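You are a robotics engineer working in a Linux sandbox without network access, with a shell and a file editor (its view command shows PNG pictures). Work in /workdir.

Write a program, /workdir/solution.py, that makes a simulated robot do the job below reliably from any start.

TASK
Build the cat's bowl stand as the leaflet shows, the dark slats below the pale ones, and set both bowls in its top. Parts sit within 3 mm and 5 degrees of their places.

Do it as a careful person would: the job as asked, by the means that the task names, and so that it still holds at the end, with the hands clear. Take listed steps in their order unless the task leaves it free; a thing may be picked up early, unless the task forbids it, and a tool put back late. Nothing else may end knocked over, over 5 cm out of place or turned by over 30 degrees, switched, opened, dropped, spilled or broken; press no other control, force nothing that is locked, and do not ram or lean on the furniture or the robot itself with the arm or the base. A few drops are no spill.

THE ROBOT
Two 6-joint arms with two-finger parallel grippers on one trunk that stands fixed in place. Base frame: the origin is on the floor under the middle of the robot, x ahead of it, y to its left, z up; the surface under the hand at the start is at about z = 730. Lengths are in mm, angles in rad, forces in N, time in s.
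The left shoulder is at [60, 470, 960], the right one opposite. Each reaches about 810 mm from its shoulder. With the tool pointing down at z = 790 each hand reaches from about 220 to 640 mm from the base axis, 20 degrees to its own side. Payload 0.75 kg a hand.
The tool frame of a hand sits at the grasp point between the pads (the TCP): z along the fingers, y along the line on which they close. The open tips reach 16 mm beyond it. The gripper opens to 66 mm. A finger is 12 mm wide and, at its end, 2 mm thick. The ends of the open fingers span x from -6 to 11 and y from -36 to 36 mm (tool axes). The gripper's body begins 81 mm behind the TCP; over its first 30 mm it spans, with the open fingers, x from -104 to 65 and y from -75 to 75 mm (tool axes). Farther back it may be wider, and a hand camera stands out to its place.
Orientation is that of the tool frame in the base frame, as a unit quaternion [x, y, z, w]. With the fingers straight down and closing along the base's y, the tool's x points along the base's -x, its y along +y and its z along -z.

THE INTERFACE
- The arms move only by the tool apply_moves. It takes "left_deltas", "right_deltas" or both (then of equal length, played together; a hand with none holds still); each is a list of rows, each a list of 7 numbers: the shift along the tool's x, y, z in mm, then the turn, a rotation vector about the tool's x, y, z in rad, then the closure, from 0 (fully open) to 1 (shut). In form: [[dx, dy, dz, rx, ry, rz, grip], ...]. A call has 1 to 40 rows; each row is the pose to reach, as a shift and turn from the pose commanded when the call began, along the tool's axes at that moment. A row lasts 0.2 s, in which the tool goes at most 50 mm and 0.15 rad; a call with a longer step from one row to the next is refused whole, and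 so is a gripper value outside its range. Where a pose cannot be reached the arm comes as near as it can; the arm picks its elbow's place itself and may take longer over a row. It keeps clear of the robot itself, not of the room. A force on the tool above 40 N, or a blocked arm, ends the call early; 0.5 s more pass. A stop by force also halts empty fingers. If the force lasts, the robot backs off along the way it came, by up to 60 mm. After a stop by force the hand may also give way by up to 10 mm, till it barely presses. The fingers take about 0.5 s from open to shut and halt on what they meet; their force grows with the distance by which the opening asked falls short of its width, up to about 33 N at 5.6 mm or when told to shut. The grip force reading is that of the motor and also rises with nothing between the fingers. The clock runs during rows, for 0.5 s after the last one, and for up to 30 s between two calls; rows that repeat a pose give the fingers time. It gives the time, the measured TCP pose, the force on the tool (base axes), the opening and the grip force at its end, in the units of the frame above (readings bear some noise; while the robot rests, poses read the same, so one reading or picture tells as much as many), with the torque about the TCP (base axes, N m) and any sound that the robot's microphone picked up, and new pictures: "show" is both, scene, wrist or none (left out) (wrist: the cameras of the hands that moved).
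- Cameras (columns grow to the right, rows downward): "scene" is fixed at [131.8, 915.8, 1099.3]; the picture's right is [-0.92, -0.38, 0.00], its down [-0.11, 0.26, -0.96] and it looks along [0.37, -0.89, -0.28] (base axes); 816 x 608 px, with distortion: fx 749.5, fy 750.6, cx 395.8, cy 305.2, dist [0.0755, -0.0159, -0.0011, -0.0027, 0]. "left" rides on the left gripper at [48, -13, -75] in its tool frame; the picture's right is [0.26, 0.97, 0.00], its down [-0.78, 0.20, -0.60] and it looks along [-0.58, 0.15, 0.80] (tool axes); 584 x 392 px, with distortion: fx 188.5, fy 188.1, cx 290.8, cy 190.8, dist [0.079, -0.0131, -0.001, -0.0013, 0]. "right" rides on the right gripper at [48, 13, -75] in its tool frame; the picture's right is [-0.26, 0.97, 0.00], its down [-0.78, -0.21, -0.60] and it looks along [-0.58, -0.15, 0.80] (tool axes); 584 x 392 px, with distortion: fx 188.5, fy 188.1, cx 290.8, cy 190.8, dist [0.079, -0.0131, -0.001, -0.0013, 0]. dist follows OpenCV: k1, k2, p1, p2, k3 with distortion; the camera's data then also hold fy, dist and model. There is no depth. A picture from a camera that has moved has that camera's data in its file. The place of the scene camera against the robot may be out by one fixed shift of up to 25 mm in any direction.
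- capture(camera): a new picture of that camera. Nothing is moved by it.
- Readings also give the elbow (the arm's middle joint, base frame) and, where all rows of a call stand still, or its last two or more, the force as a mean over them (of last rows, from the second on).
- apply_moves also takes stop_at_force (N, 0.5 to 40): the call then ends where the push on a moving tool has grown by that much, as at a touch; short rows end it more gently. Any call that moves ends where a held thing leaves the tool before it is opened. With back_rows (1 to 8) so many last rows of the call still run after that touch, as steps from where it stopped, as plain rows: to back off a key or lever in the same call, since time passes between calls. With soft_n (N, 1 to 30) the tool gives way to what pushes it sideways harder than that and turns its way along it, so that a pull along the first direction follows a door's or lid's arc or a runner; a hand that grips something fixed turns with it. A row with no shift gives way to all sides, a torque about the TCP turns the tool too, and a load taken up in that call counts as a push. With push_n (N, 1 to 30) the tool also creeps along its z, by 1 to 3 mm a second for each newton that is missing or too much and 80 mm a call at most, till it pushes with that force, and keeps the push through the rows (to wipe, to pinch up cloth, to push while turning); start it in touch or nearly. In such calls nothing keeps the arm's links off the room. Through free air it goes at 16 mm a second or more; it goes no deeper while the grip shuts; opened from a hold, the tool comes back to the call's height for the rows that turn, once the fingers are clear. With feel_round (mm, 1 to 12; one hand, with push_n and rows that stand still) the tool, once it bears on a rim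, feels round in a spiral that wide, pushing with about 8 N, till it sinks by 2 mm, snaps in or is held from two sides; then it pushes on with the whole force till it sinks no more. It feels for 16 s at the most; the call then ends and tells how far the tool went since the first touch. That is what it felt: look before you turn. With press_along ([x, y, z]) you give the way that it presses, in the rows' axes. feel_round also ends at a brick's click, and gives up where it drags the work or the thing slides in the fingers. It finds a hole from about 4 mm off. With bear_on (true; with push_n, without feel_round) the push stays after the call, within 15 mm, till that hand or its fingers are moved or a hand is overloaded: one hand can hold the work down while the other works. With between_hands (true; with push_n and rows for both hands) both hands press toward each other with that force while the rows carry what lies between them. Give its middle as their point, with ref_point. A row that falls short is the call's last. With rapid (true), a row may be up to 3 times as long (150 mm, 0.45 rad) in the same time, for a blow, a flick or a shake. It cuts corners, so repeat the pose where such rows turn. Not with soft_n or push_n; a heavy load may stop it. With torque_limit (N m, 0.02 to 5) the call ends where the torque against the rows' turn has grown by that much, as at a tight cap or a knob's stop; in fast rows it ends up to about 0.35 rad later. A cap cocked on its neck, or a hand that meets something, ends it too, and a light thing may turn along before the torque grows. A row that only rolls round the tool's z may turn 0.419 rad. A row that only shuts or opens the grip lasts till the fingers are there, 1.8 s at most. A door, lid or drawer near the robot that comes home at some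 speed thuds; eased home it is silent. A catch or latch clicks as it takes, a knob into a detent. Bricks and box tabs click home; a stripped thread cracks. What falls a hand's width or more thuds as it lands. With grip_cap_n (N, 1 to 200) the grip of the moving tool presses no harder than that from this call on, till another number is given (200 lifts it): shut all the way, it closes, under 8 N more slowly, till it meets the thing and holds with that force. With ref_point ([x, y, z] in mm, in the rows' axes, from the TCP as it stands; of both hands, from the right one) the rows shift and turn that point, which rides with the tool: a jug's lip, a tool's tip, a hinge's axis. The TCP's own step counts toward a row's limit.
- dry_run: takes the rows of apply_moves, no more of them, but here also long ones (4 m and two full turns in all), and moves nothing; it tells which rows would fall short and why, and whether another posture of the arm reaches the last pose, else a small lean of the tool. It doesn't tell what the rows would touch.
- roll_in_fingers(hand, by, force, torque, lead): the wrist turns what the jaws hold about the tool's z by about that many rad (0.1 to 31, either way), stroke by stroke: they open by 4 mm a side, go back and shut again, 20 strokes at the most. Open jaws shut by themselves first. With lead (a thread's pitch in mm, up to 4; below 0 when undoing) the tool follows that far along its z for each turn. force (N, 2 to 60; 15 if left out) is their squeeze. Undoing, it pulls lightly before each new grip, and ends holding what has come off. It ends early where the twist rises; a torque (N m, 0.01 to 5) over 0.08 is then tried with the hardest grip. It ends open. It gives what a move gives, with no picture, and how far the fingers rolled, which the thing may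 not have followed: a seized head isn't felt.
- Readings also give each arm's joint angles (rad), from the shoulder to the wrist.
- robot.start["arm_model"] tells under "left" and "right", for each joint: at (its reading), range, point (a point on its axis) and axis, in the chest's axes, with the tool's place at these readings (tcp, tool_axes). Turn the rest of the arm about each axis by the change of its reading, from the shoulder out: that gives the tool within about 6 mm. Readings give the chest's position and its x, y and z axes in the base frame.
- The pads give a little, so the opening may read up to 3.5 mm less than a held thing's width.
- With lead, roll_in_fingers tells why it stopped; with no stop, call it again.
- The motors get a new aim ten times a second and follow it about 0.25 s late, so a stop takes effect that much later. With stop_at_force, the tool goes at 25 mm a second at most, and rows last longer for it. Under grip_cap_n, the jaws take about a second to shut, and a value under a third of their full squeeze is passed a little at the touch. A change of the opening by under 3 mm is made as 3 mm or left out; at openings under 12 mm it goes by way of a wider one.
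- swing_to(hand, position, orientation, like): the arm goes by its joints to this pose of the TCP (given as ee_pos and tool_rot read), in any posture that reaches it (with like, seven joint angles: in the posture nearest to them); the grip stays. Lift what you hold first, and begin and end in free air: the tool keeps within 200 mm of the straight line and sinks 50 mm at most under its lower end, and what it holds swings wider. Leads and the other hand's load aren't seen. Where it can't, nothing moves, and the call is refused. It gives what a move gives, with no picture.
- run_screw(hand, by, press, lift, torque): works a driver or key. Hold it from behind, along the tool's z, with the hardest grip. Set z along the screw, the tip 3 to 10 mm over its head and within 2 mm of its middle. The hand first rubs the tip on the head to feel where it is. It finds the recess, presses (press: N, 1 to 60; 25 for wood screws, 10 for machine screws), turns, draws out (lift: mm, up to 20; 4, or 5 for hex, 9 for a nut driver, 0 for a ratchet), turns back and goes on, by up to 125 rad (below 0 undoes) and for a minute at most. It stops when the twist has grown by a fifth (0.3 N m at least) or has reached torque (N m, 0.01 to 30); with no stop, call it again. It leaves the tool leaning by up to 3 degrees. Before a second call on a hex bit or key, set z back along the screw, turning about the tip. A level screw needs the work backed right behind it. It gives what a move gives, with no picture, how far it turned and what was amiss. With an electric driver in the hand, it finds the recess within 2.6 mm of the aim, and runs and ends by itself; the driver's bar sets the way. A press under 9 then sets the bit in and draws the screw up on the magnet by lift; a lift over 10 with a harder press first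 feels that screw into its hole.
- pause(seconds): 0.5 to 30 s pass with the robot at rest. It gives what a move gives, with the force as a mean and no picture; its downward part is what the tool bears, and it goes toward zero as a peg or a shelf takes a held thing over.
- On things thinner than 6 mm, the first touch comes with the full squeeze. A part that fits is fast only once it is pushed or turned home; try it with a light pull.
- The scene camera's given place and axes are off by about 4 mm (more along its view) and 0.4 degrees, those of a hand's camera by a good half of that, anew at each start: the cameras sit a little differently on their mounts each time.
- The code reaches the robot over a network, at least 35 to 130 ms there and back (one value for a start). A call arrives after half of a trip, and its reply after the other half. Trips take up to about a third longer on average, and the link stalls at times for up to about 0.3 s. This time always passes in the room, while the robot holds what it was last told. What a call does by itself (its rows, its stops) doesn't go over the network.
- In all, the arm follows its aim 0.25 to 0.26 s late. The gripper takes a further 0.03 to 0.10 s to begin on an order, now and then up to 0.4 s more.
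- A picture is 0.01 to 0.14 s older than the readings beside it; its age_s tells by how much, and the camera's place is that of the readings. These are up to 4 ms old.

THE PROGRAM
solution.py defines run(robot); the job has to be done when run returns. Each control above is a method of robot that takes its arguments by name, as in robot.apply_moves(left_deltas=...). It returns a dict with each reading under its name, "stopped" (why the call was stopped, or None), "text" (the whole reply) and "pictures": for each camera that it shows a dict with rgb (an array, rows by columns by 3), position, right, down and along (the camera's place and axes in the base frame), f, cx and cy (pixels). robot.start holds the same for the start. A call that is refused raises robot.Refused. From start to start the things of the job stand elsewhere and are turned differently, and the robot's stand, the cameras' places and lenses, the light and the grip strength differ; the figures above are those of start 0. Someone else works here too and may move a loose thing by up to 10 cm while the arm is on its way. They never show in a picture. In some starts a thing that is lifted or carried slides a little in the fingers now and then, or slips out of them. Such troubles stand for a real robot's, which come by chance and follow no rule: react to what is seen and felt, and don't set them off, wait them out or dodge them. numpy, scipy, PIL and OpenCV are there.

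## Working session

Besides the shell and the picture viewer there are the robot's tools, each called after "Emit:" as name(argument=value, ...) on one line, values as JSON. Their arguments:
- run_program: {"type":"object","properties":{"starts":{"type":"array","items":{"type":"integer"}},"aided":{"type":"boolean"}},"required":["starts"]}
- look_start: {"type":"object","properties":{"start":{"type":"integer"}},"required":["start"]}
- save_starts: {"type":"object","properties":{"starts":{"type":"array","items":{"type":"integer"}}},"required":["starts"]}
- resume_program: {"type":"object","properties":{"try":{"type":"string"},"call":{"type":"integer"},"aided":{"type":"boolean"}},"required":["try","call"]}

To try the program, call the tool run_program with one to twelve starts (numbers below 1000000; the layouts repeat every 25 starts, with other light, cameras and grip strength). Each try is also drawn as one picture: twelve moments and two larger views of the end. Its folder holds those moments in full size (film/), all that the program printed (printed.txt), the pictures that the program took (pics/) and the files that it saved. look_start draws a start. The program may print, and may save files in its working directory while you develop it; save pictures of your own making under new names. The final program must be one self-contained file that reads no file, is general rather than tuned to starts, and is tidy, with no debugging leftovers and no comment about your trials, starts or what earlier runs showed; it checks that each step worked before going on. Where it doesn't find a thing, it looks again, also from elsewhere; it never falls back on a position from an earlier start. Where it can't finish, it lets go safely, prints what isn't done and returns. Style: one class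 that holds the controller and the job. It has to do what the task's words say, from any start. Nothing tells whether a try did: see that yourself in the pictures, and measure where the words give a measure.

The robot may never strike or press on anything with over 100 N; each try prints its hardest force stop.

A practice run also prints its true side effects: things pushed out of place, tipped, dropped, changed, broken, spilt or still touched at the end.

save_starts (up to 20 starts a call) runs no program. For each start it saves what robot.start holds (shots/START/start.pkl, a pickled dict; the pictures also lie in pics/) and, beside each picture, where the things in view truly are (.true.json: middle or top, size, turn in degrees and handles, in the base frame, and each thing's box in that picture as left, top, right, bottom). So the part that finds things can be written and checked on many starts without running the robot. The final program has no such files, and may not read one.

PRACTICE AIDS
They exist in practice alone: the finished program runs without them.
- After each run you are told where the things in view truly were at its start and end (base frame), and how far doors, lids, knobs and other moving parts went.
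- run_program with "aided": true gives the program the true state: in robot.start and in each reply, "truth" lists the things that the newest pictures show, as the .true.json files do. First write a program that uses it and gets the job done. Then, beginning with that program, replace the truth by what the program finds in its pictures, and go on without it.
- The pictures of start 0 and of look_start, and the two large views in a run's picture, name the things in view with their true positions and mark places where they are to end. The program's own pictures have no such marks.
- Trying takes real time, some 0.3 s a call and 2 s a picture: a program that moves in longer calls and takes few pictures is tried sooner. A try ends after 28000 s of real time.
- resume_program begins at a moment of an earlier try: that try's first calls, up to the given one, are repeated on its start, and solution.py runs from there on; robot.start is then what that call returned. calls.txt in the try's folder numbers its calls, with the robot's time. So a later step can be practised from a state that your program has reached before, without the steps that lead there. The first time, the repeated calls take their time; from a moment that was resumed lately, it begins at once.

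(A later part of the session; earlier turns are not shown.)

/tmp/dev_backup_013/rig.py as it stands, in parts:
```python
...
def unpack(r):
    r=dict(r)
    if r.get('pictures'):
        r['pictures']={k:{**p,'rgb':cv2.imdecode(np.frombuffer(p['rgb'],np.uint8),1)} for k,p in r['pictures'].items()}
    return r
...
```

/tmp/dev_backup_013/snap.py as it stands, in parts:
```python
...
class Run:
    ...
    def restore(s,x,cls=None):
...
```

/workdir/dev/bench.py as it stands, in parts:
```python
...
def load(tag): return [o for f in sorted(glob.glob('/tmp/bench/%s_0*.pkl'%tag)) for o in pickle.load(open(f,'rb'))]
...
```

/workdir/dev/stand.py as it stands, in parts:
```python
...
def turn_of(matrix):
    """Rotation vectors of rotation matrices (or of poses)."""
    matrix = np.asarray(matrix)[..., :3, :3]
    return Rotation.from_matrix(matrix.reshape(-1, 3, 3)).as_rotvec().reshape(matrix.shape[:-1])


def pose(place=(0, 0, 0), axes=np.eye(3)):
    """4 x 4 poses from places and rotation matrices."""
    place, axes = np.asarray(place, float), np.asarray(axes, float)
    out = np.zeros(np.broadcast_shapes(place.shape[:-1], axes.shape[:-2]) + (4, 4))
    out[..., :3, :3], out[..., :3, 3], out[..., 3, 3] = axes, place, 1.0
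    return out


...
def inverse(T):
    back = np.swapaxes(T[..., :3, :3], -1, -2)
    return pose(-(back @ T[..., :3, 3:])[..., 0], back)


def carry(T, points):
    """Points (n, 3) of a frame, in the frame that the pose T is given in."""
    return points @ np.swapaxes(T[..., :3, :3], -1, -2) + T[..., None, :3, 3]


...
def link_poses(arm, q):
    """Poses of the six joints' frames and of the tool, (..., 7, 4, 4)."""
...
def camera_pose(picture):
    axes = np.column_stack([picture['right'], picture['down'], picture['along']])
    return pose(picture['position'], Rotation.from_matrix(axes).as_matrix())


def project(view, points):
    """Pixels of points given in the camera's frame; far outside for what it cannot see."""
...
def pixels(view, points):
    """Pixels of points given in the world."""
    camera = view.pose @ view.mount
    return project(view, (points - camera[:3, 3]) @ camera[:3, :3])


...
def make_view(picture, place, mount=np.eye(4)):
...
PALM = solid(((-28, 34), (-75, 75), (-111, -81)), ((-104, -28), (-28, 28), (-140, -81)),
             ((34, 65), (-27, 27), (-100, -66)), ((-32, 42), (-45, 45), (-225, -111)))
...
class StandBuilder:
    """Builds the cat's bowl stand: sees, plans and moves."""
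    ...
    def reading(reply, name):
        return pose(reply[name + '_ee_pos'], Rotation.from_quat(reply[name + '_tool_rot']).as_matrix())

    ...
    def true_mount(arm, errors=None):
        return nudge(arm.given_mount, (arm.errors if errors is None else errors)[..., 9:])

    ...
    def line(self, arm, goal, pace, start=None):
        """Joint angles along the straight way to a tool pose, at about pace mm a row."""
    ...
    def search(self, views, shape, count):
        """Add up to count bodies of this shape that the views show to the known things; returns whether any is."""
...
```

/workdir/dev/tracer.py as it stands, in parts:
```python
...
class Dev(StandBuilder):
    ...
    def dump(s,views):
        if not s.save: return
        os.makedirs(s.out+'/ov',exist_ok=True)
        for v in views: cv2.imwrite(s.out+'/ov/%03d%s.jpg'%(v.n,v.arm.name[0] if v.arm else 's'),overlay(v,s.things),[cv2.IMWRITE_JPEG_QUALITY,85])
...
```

```bash
cd /workdir/dev; cat > t27.py <<'E'
from snap import *
for d in sorted(glob.glob('/workdir/runs/013_*')):
    r=Run(os.path.basename(d)); L=r.R.L
    for name in('left','right'):
        A=[];B=[];rot=[];last=L[0][2]
        for nm,k,x in L[:200]:
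            if isinstance(x,str): continue
            if nm=='capture' and k['camera']==name:
                T=StandBuilder.reading(last,name); C=camera_pose(x['pictures'][name])
                A.append(np.hstack([T[:3,:3],np.eye(3)])); B.append(C[:3,3]-T[:3,3]); rot.append((T[:3,:3],C[:3,:3]))
            elif nm!='capture': last=x
        s,res,_,_=np.linalg.lstsq(np.vstack(A),np.concatenate(B),rcond=None)
        M=np.array([t.T@c for t,c in rot]); sp=np.degrees(np.linalg.norm(turn_of(M@M[0].T),axis=1)).max()
        out=[]
        for x in (r.snaps[0],r.snaps[-1]):
            a=Record(**x['arms'][name]); out.append(StandBuilder.true_mount(a)[:3,3]); sd=np.sqrt(np.diag(a.doubt))[9:12]
        print(d[-2:],name[0],'mount',s[:3].round(2),'offset',s[3:].round(1),'rms %.2f'%np.sqrt(res[0]/len(B)/3),'rotspread %.2f'%sp,'| given',a.given_mount[:3,3].round(1),'learned',out[0].round(1),out[1].round(1),'sd',sd.round(1))
E
python t27.py
```

```text
25 l mount [ 47.62 -12.56 -75.01] offset [ 0.7  0.8 -0.3] rms 0.19 rotspread 0.24 | given [ 47.  -11.6 -74.6] learned [ 46.3 -12.9 -74.5] [ 46.9 -13.  -72.1] sd [0.2 0.2 0.2]
25 r mount [ 47.68  12.67 -74.97] offset [ 1.2 -1.1  0.3] rms 0.16 rotspread 0.17 | given [ 46.6  11.5 -75.3] learned [ 48.6  14.6 -76.1] [ 47.7  14.3 -78.1] sd [0.2 0.2 0.2]
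26 l mount [ 47.6  -12.54 -75.17] offset [ 0.9  0.3 -0.4] rms 0.22 rotspread 0.19 | given [ 46.6 -12.4 -74.7] learned [ 46.2 -11.2 -74.7] [ 46.5 -11.4 -75.1] sd [0.2 0.2 0.3]
26 r mount [ 47.7   12.68 -75.22] offset [ 0.5 -1.5  0.1] rms 0.16 rotspread 0.16 | given [ 47.3  10.8 -75.1] learned [ 51.2  12.1 -75.7] [ 51.1  12.1 -76.3] sd [0.2 0.2 0.3]
28 l mount [ 47.67 -12.59 -75.21] offset [ 0.7  0.5 -0.4] rms 0.23 rotspread 0.19 | given [ 47.  -12.1 -74.8] learned [ 45.7 -13.4 -74.8] [ 45.8 -13.4 -73.8] sd [0.2 0.2 0.2]
28 r mount [ 47.67  12.59 -75.06] offset [ 0.9 -1.1  0.1] rms 0.25 rotspread 0.24 | given [ 47.   11.6 -75.3] learned [ 50.5  13.5 -75.5] [ 50.4  13.  -76. ] sd [0.2 0.2 0.2]
29 l mount [ 47.72 -12.61 -75.02] offset [ 0.4  0.9 -0.3] rms 0.18 rotspread 0.23 | given [ 47.1 -11.5 -74.8] learned [ 47.1 -11.8 -74.8] [ 47.2 -11.5 -75.7] sd [0.2 0.2 0.2]
29 r mount [ 47.6   12.56 -75.07] offset [ 1.4 -0.5  0.2] rms 0.20 rotspread 0.17 | given [ 46.1  11.9 -75.5] learned [ 44.   15.3 -74.6] [ 44.2  15.4 -73. ] sd [0.2 0.2 0.2]
30 l mount [ 47.68 -12.6  -75.11] offset [-0.7 -0.4 -0.3] rms 0.23 rotspread 0.19 | given [ 48.7 -13.2 -75.1] learned [ 45.8 -12.3 -74.9] [ 46.  -12.2 -73.3] sd [0.2 0.2 0.2]
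30 r mount [ 47.67  12.55 -75.16] offset [-0.6  1.2  0.1] rms 0.21 rotspread 0.28 | given [ 48.3  13.7 -75.3] learned [ 49.8  14.6 -75.1] [ 50.2  14.2 -74.4] sd [0.2 0.2 0.2]
31 l mount [ 47.59 -12.62 -75.22] offset [-0.6  0.7 -0.4] rms 0.20 rotspread 0.24 | given [ 48.4 -12.  -74.8] learned [ 50.7 -11.5 -75. ] [ 50.8 -11.4 -76. ] sd [0.2 0.2 0.2]
31 r mount [ 47.66  12.61 -75.11] offset [1.2 1.  0.1] rms 0.16 rotspread 0.23 | given [ 46.4  13.5 -75.4] learned [ 47.3  12.  -75.3] [ 47.3  12.1 -75.2] sd [0.2 0.2 0.2]
32 l mount [ 47.68 -12.62 -75.08] offset [ 0.3  0.8 -0.2] rms 0.16 rotspread 0.20 | given [ 47.4 -12.  -74.6] learned [ 47.3 -14.  -74.6] [ 47.1 -14.2 -74.9] sd [0.2 0.2 0.3]
32 r mount [ 47.68  12.6  -75.02] offset [ 1.1 -0.5  0.2] rms 0.17 rotspread 0.25 | given [ 46.5  12.1 -75.2] learned [ 49.6  12.1 -75.3] [ 48.3  11.9 -76.3] sd [0.3 0.3 0.3]
33 l mount [ 47.7  -12.59 -74.9 ] offset [-0.9  0.2 -0.2] rms 0.17 rotspread 0.23 | given [ 48.5 -12.2 -75. ] learned [ 50.4 -13.5 -75.1] [ 50.1 -13.4 -77.8] sd [0.2 0.2 0.2]
33 r mount [ 47.73  12.63 -75.13] offset [0.5 1.6 0.2] rms 0.18 rotspread 0.32 | given [ 46.9  14.  -75.3] learned [ 43.1  12.7 -74.3] [ 42.9  12.9 -72.2] sd [0.2 0.2 0.2]
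```

```bash
cd /workdir/dev; cat > t28.py <<'E'
from snap import *
ims=[]
for name in ('013_start33','013_start28','013_start31','013_start25'):
    r=Run(name); x=[x for x in r.snaps if x['kind']=='look' and x['things'][x['part']][0]=='top'][0]
    b,views,part=r.restore(x); v=views[0]; o=v.arms['left'][1]; row=[]
    for side in (-1,1):
        P=np.array([(xx,side*(o/2+y),16) for xx,y in((-3,0),(10,0),(10,3),(-3,3))]+[(22,side*(o/2+5),-42),(-19,side*(o/2+5),-42)])
        at=project(v,carry(inverse(v.mount),P)); c=at[:4].mean(0).round().astype(int); k=7
        im=cv2.resize(np.clip(v.rgb[c[1]-22:c[1]+22,c[0]-26:c[0]+26]**.6*9,0,255).astype(np.uint8)[...,::-1],None,fx=k,fy=k,interpolation=cv2.INTER_CUBIC)
        q=((at-c+(26,22)+.5)*k).astype(int)
        for i,j in((0,1),(1,2),(2,3),(3,0),(1,4),(0,5)): cv2.line(im,tuple(q[i]),tuple(q[j]),(0,255,0),1)
        row.append(im)
    ims.append(np.hstack(row)); print(name,o,v.mount[:3,3].round(1))
cv2.imwrite('/workdir/v/a.png',np.vstack([np.hstack(ims[:2]),np.hstack(ims[2:])]))
E
python t28.py
```

```text
013_start33 66.0 [ 50.  -13.4 -77.9]
013_start28 66.0 [ 45.6 -13.2 -74.1]
013_start31 66.0 [ 50.9 -11.4 -75.7]
013_start25 66.0 [ 46.7 -12.9 -72.3]
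```

View /workdir/v/a.png

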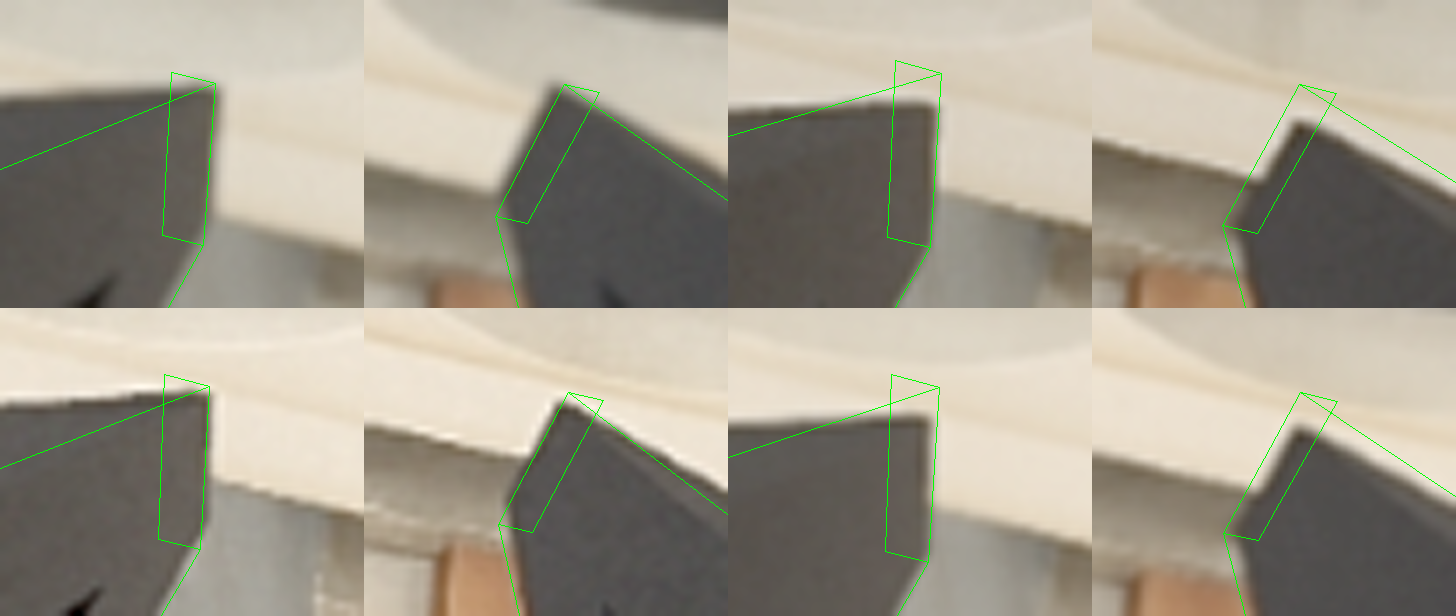

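```bash
cd /workdir/dev; cat > t29.py <<'E'
from snap import *
from scipy.optimize import least_squares
from scipy.ndimage import map_coordinates
D=[]
if not os.path.exists('/tmp/tips.pkl'):
  for d in sorted(glob.glob('/workdir/runs/013_*'))+sorted(glob.glob('/workdir/runs/008_*')):
    L=[]
    with open(d+'/calls.pkl','rb') as f:
        for _ in range(45):
            try: L.append(pickle.load(f))
            except EOFError: break
    st=unpack(L[0][2])
    for name in('left','right'):
        P=[unpack(x)['pictures'][name] for nm,k,x in L[1:] if nm=='capture' and k['camera']==name][:9]
        if len(P)<5: continue
        p=dict(P[0]); p['rgb']=np.max([q['rgb'] for q in P],0); p['mean']=np.mean([q['rgb'] for q in P],0)
        D.append((os.path.basename(d),name,p,inverse(StandBuilder.reading(st,name))@camera_pose(st['pictures'][name]),st[name+'_opening']))
  pickle.dump(D,open('/tmp/tips.pkl','wb'))
D=pickle.load(open('/tmp/tips.pkl','rb')); print(len(D))
C=[]
for d,name,p,M,o in D:
    v=make_view(p,np.eye(4),M); g=v.rgb.mean(2); pts=[]
    for side in(-1,1):
        c=pixels(v,np.array([[4.,side*33,16]]))[0]; x0,y0=int(c[0])-30,int(c[1])-30
        w=cv2.resize(g[y0:y0+60,x0:x0+60],None,fx=8,fy=8,interpolation=cv2.INTER_CUBIC)
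        m=(w<(np.percentile(w,15)+np.percentile(w,75))/2).astype(np.uint8)
        k=max(cv2.findContours(m,cv2.RETR_EXTERNAL,cv2.CHAIN_APPROX_NONE)[0],key=len)[::6,0]
        q=(k+.5)/8-.5+(x0,y0); pts.append(q[(np.linalg.norm(q-c,axis=1)<26)&(k.min(1)>3)&(k.max(1)<475)])
    C.append((v,pts,np.array([47.67,-12.6 if name=='left' else 12.6,-75.05]),o))
def model(m,side,o):
    x0,x1,y,a,b,c,e=m
    return np.array([(x0+a*20,side*(33+y+b*20),-4),(x0,side*(33+y),16),(x1,side*(33+y),16),(x1+c*30,side*(33+y+e*30),-14)])
def res(z,show=False):
    out=[]
    for k,(v,pts,nom,o) in enumerate(C):
        t=z[7+3*k:10+3*k]; v.mount=pose(nom+t,v.mount[:3,:3]); r=[]
        for side,q in zip((-1,1),pts):
            P=pixels(v,model(z[:7],side,o)); A,B=P[:-1],P[1:]; u=np.clip(np.einsum('nki,ki->nk',q[:,None]-A,B-A)/((B-A)**2).sum(1),0,1)
            r.append(np.linalg.norm(q[:,None]-A-u[...,None]*(B-A),axis=2).min(1))
        r=np.concatenate(r); out+=[r/.3*.3,t/[2.3,2.3,2.3]]
        if show: print(D[k][0][-7:],D[k][1][0],o,(nom+t).round(1),'res %.2f %.2f'%(np.median(r),np.percentile(r,90)))
    return np.concatenate(out)
z=least_squares(res,np.r_[-2,10,0,-.4,.1,.2,.08,np.zeros(3*len(C))],loss='soft_l1',f_scale=1).x
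print(z[:7].round(3)); res(z,True); print(z[7:].reshape(-1,3).mean(0),z[7:].reshape(-1,3).std(0))
E
time python t29.py
```

```text
32
[-1.65  8.65  0.1  -0.35  0.09  0.11  0.72]
start25 l 66.0 [ 46.6 -13.1 -71.3] res 0.16 0.41
start25 r 66.0 [ 47.8  14.1 -78.9] res 0.25 0.72
start26 l 66.1 [ 46.1 -11.4 -76. ] res 0.12 0.30
start26 r 66.1 [ 51.2  12.  -77.3] res 0.11 0.28
start28 l 66.0 [ 46.  -13.7 -72.8] res 0.19 0.42
start28 r 66.0 [ 50.4  13.3 -76.8] res 0.11 0.33
start29 l 66.0 [ 46.8 -12.3 -76.2] res 0.15 0.46
start29 r 66.0 [ 44.6  15.7 -70.8] res 0.13 0.44
start30 l 65.9 [ 46.5 -12.1 -72.1] res 0.09 0.28
start30 r 65.9 [ 50.6  14.9 -73.5] res 0.11 0.39
start31 l 66.0 [ 50.3 -11.7 -77.2] res 0.21 0.50
start31 r 66.0 [ 47.1  12.1 -75.5] res 0.12 0.24
start32 l 65.9 [ 47.4 -14.  -75. ] res 0.15 0.35
start32 r 65.9 [ 49.1  11.8 -76.9] res 0.12 0.32
start33 l 66.0 [ 49.9 -13.6 -79.8] res 0.11 0.30
start33 r 66.0 [ 43.9  12.8 -70.6] res 0.14 0.32
start10 l 66.0 [ 47.1  -9.9 -76.1] res 0.12 0.30
start10 r 66.0 [ 46.8  12.  -74.5] res 0.21 0.44
start12 l 66.1 [ 49.8 -10.3 -76.9] res 0.10 0.22
start12 r 66.1 [ 49.5  12.3 -78.2] res 0.16 0.35
start13 l 66.0 [ 47.7 -11.4 -73.9] res 0.09 0.24
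start13 r 66.0 [ 47.   12.9 -74.7] res 0.13 0.31
start17 l 65.9 [ 48.1 -12.9 -72.4] res 0.11 0.30
start17 r 65.9 [ 47.2  12.  -72.3] res 0.11 0.28
start18 l 66.0 [ 43.4 -10.  -73.9] res 0.12 0.34
start18 r 66.0 [ 48.1  16.4 -77.5] res 0.17 0.41
start22 l 65.9 [ 45.   -9.6 -73.3] res 0.10 0.27
start22 r 65.9 [ 50.8  11.4 -74.6] res 0.11 0.39
_start3 l 66.0 [ 51.  -14.7 -78.5] res 0.16 0.37
_start3 r 66.0 [ 45.8  14.5 -73.4] res 0.10 0.33
_start5 l 66.0 [ 47.4 -12.  -74.2] res 0.13 0.28
_start5 r 66.0 [ 47.9  13.2 -72.9] res 0.12 0.25
[0.05 0.58 0.12] [2.04 1.48 2.4 ]
real	0m13.076s
user	0m15.362s
sys	0m0.610s
```

```bash
cd /workdir/dev; python - <<'E'
from stand import *
import pickle,re
rows,a=pickle.load(open('/workdir/runs/014_start28/dry.pkl','rb')); arm=Record(**a)
print(rows[0][1][:300]); bad=[];good=[]
for q,t in rows:
    L=link_poses(arm,q); w=L[4,:3,3]; T=L[6]
    H=carry(T,PALM.points); d=np.hypot(H[:,0],H[:,1]).min()
    (bad if re.search(r"row 8: the arm would meet",t) else good).append((*w,H[:,0].min(),d,*T[:3,3]))
    if 'REF' in t: print(t[:100])
print(len(good),len(bad)); print([t for q,t in rows if 'meet' in t][:2])
np.set_printoptions(precision=0,suppress=True,linewidth=150)
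print(np.array(sorted(bad,key=lambda r:r[1])))
g=np.array(good); g=g[(g[:,0]<200)]; print(g[np.argsort(g[:,1])])
E
```

```text
every row is in reach
168 32
["right hand would fall short: row 8 (row 8: the arm would meet the robot's body; short by 10.0 mm and 0.035 rad; no clear posture reaches the last pose from here; it does with the tool turned by [0.157, 0.192, 0.07] rad about the base axes)", "right hand would fall short: row 8 (row 8: the arm would meet the robot's body; short by 25.0 mm and 0.07 rad; no clear posture reaches the last pose from here)"]
[[ 215. -234. 1010.  142.  241.  222. -223.  811.]
 [ 186. -233.  953.  104.  239.  249. -326.  787.]
 [ 185. -231.  919.  127.  241.  239. -381.  798.]
 [ 208. -215.  999.  128.  200.  206. -152.  810.]
 [ 148. -208.  976.   92.  182.  253. -224.  807.]
 [ 175. -169.  941.  121.  177.  266.  -99.  778.]
 [ 203. -154.  944.  133.  213.  270. -289.  813.]
 [ 209. -124.  914.  135.  183.  214. -259.  767.]
 [ 159. -107.  950.   96.  135.  251. -141.  776.]
 [  90. -102.  931.   34.   79.  196.  -20.  783.]
 [ 155.  -98.  970.   77.  116.  228.  -71.  786.]
 [ 114.  -87.  969.   58.   84.  223.  -40.  808.]
 [  97.  -77.  960.   42.   67.  178.    4.  796.]
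 [  69.  -66.  957.   17.   47.  215. -149.  849.]
 [ 103.  -52.  896.   52.   53.  261.  -31.  776.]
 [ 217.  -39.  960.  156.  162.  320.  -50.  789.]
 [ 105.  -36. 1031.   47.   58.  204.  -50.  858.]
 [ 135.  -35.  989.   70.   76.  239.   -5.  822.]
 [ 119.  -33.  999.   54.   68.  222.  -49.  829.]
 [ 207.  -31. 1015.  120.  122.  196.   31.  826.]
 [ 218.  -23.  912.  129.  147.  202. -162.  770.]
 [ 132.  -22.  959.   65.   71.  201.   61.  791.]
 [  89.    5.  881.   32.   32.  220.  109.  772.]
 [ 205.   41.  981.  122.  153.  198.  198.  858.]
 [ 157.   42.  988.   70.   79.  211.   35.  795.]
 [ 156.   42.  898.  107.  108.  314.    2.  782.]
 [ 174.   54.  945.  108.  122.  251.  128.  776.]
 [ 136.   62.  965.   70.   87.  193.  144.  792.]
 [  82.   83.  949.   17.   62.  190.  -23.  818.]
 [ 135.   99.  924.   72.  107.  197.  222.  779.]
 [ 178.  102.  997.  103.  117.  187.   38.  808.]
 [ 141.  110.  966.   87.  124.  291.   12.  878.]]
[[ 163. -307. 1176.   98.  294.  195. -336.  981.]
 [ 198. -303. 1153.  132.  303.  229. -408.  986.]
 [ 145. -270. 1118.   86.  205.  252. -208.  961.]
 [ 168. -243. 1074.  113.  235.  196. -336.  899.]
 [ 114. -240. 1134.   55.  209.  220. -324.  986.]
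 [ 123. -229. 1104.   58.  179.  204. -166.  932.]
 [ 186. -222. 1059.  133.  228.  350. -260.  950.]
 [ 182. -218. 1066.  132.  219.  241. -309.  898.]
 [ 146. -218. 1109.   92.  196.  247. -225.  936.]
 [  94. -211. 1121.   41.  149.  197. -137.  967.]
 [ 101. -208.  876.   53.  171.  275. -237.  782.]
 [ 158. -207. 1063.  108.  201.  294. -238.  919.]
 [  70. -206.  904.   21.  157.  236. -151.  808.]
 [ 133. -205. 1110.   67.  190.  233. -297.  964.]
 [ 121. -201. 1109.   60.  170.  235. -156.  951.]
 [ 163. -201.  963.  123.  199.  330. -203.  853.]
 [ 174. -192. 1045.   92.  182.  222. -148.  856.]
 [ 198. -185. 1139.  138.  180.  251.  -60.  992.]
 [ 166. -185. 1003.  108.  198.  297. -218.  855.]
 [ 174. -172. 1068.  123.  180.  326. -154.  941.]
 [ 186. -163. 1093.  132.  189.  255. -314.  982.]
 [ 123. -157. 1106.   68.  132.  231.  -76.  959.]
 [ 125. -153. 1056.   66.  129.  247. -153.  898.]
 [ 159. -150. 1034.   98.  161.  195. -293.  899.]
 [ 191. -149. 1025.  131.  183.  272. -234.  863.]
 [ 160. -149. 1090.   68.  101.  203.  -47.  924.]
 [ 148. -143.  998.   92.  144.  295. -102.  869.]
 [ 104. -143. 1044.   40.  120.  225. -145.  885.]
 [ 159. -142. 1091.   82.  138.  228. -133.  903.]
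 [ 139. -135.  973.   96.  129.  316. -113.  883.]
 [  79. -134. 1032.   18.   98.  211.  -88.  890.]
 [ 192. -131.  992.  105.  177.  189. -268.  847.]
 [ 184. -130. 1168.  118.  132.  191.  -18. 1003.]
 [ 173. -128. 1109.  100.  118.  186.  -45.  928.]
 [ 147. -125.  965.   68.  113.  197. -161.  775.]
 [ 121. -125. 1038.   62.   98.  220. -101.  867.]
 [ 137. -123. 1089.   84.  115.  230.   -6.  957.]
 [ 141. -122. 1050.   89.  123.  290. -139.  917.]
 [  60. -119.  997.   11.   79.  222. -102.  881.]
 [ 182. -119.  946.  125.  159.  286.  -57.  787.]
 [ 197. -118.  991.  140.  177.  304. -160.  827.]
 [  37. -118.  910.  -19.   67.  188. -131.  780.]
 [  97. -114.  899.   39.   89.  228.  -59.  759.]
 [  35. -108.  995.  -19.   55.  185. -185.  887.]
 [ 163. -106. 1052.  105.  129.  319.  -17.  966.]
 [ 197. -103. 1029.  140.  165.  309.  -58.  869.]
 [ 123. -102. 1001.   75.  100.  275.  -69.  877.]
 [ 170.  -97. 1084.  108.  119.  215.    3.  917.]
 [ 178.  -92. 1070.  110.  137.  207. -136.  877.]
 [  50.  -92. 1023.   -4.   54.  205. -156.  915.]
 [ 178.  -90. 1104.  116.  133.  273.  -48.  934.]
 [ 146.  -83. 1008.   65.  107.  199.  -38.  821.]
 [ 188.  -81. 1142.  125.  139.  237. -162.  966.]
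 [  90.  -78.  985.   35.   58.  231. -105.  845.]
 [ 104.  -78. 1143.   45.   71.  211.  -68.  974.]
 [ 117.  -78.  934.   62.   77.  213. -106.  761.]
 [ 109.  -76. 1058.   49.   80.  205.  -42.  887.]
 [ 167.  -76. 1030.  115.  125.  285.  -48.  871.]
 [ 163.  -75. 1115.  105.  119.  289.    3.  981.]
 [ 109.  -74. 1103.   56.   71.  226.  -29.  947.]
 [ 155.  -68. 1112.  102.  107.  187.  -54.  915.]
 [ 198.  -66. 1060.  145.  160.  351.  -92.  934.]
 [ 131.  -66.  982.   68.   82.  254.   -4.  837.]
 [ 171.  -66. 1106.  116.  124.  293.  -90.  949.]
 [  82.  -63.  962.   23.   57.  201.   60.  858.]
 [ 198.  -62. 1140.  130.  148.  224. -145.  961.]
 [ 183.  -60. 1081.  131.  139.  283. -208.  992.]
 [ 180.  -58. 1048.  115.  123.  262. -116.  876.]
 [ 174.  -53.  962.  115.  135.  318. -111.  835.]
 [  98.  -49. 1070.   49.   66.  231. -128.  944.]
 [  84.  -47. 1014.   28.   47.  214. -164.  918.]
 [ 164.  -47. 1040.  103.  105.  251. -108.  871.]
 [ 192.  -47. 1066.  142.  142.  325.   23.  934.]
 [  75.  -47. 1040.   26.   28.  195.   15.  894.]
 [ 197.  -45. 1069.  152.  153.  322.  -32.  914.]
 [ 171.  -42.  929.  115.  120.  333.   32.  839.]
 [ 188.  -36. 1102.  117.  135.  206. -154.  942.]
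 [ 153.  -35. 1154.   90.   92.  199.   -1.  963.]
 [ 177.  -34. 1005.  115.  116.  225.   -3.  814.]
 [  57.  -31.  926.    5.   13.  189.  -42.  776.]
 [  71.  -31.  965.   25.   27.  233.    4.  853.]
 [ 162.  -27. 1073.   90.   90.  227.  -74.  890.]
 [ 140.  -21.  997.   74.   78.  228.  -85.  830.]
 [ 173.  -17.  983.  119.  120.  271.   26.  815.]
 [ 188.  -11. 1062.  133.  138.  328.  -71.  933.]
 [  94.   -9.  940.   36.   39.  188.   31.  768.]
 [ 142.   -9.  932.   90.   90.  307.   49.  835.]
 [ 177.   -5. 1057.  120.  126.  287.  -51.  897.]
 [ 194.   -2. 1023.  130.  131.  272.   81.  859.]
 [ 200.   -2. 1063.  119.  136.  213. -129.  910.]
 [ 155.    8.  940.   96.   97.  278.  134.  845.]
 [  83.   10.  969.   39.   40.  256.   33.  870.]
 [ 105.   11.  901.   63.   68.  273.   28.  793.]
 [ 195.   17. 1130.  109.  112.  189.   34.  931.]
 [ 163.   22. 1110.  100.  106.  247. -105.  981.]
 [ 127.   23. 1051.   70.   83.  247.   92.  907.]
 [ 157.   25. 1044.   87.   89.  189.   83.  855.]
 [  88.   29. 1117.   32.   34.  211.   56.  962.]
 [ 138.   29. 1084.   79.   81.  215.  176.  974.]
 [ 183.   36. 1111.  129.  129.  336.    4.  986.]
 [  95.   37. 1086.   39.   52.  204.  -19.  929.]
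 [  41.   40. 1008.   -5.   11.  210.   44.  902.]
 [ 111.   43.  999.   53.   55.  262.  -15.  881.]
 [ 152.   43. 1080.   96.  112.  297.   62.  944.]
 [ 191.   44. 1026.  134.  147.  259. -102.  908.]
 [ 100.   50.  929.   55.   68.  264.   76.  818.]
 [  57.   50.  949.    2.   33.  198.  116.  824.]
 [  74.   54. 1138.   17.   33.  187.  -20.  991.]
 [  67.   60. 1121.   11.   38.  195.   83.  969.]
 [ 198.   60.  930.  148.  150.  267.  -30.  765.]
 [  95.   62. 1108.   35.   72.  204.  181.  990.]
 [  69.   65.  995.   15.   39.  209.  -41.  899.]
 [ 120.   66. 1064.   59.   72.  188.   43.  877.]
 [  89.   68.  979.   28.   68.  233.  161.  877.]
 [ 151.   70. 1062.   80.  126.  237.  186.  923.]
 [ 116.   78. 1098.   62.   76.  215.  119.  930.]
 [ 165.   79. 1008.  108.  131.  316.   -9.  911.]
 [ 164.   82. 1098.  110.  122.  267.   91.  927.]
 [  51.   86.  877.   -8.   55.  202.   10.  770.]
 [ 186.   87. 1041.  120.  153.  275.  223.  925.]
 [ 104.   89.  931.   50.   95.  257.  124.  807.]
 [ 165.   96. 1074.  125.  138.  337.  120.  975.]
 [ 184.   99. 1041.  120.  162.  307.  181.  906.]
 [ 104.  103.  965.   44.  106.  199.  228.  841.]]
```

```bash
cd /workdir; ls; ls dev; wc -l dev/geo.py dev/vis.py dev/plan.py dev/job.py dev/see.py dev/find.py dev/work.py; cat dev/build.py
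```

```text
dev
pics
runs
shots
solution.py
start0
v
__pycache__
ba.py
bench.py
build.py
cache.py
dbg.py
ed.py
exp1.py
exp2.py
exp3.py
find.py
geo.py
head.txt
job.py
mksnap.py
mont.py
old
ovs.py
par.sh
plan.py
rig.py
see.py
slips.py
sm.py
snap.py
stand.py
stand013.py
t10.py
t11.py
t12.py
t13.py
t14.py
t15.py
t16.py
t17.py
t18.py
t19.py
t20.py
t21.py
t22.py
t23.py
t24.py
t25.py
t26.py
t27.py
t28.py
t29.py
t3.py
t6.py
t9.py
tr.py
tracer.py
vis.py
work.py
  121 dev/geo.py
  678 dev/vis.py
   87 dev/plan.py
  255 dev/job.py
  186 dev/see.py
  124 dev/find.py
  262 dev/work.py
 1713 total
"""python build.py [final | dev [MAIN]]: joins the pieces into dev/stand.py and writes solution.py"""
import sys,os,re
D='/workdir/dev/'
def text(n):
    s=open(D+n).read()
    return re.sub(r'^(from \S+ import .*|import \S+( as \S+)?)\n','',s,flags=re.M).strip('\n')+'\n'
HEAD=open(D+'head.txt').read()
body=HEAD+'\n'+text('geo.py')+'\n\n'+text('vis.py')+'\n\n'+''.join(text(n)+'\n\n' for n in ('plan.py',) if os.path.exists(D+n))+text('job.py')+''.join('\n'+text(n) for n in ('see.py','find.py','work.py') if os.path.exists(D+n))
open(D+'stand.py','w').write(body)
mode=sys.argv[1] if len(sys.argv)>1 else ''
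if mode=='final':
    open('/workdir/solution.py','w').write(body+'\n\ndef run(robot):\n    StandBuilder(robot).build()\n')
elif mode=='dev':
    open('/workdir/solution.py','w').write(body+'\n\n'+open(D+'rig.py').read()+'\n'+open(D+'tracer.py').read()+(open(D+sys.argv[3]).read() if len(sys.argv)>3 else '')+'\ndef run(robot):\n    dev_run(robot,%r)\n'%(sys.argv[2] if len(sys.argv)>2 else 'build'))
```

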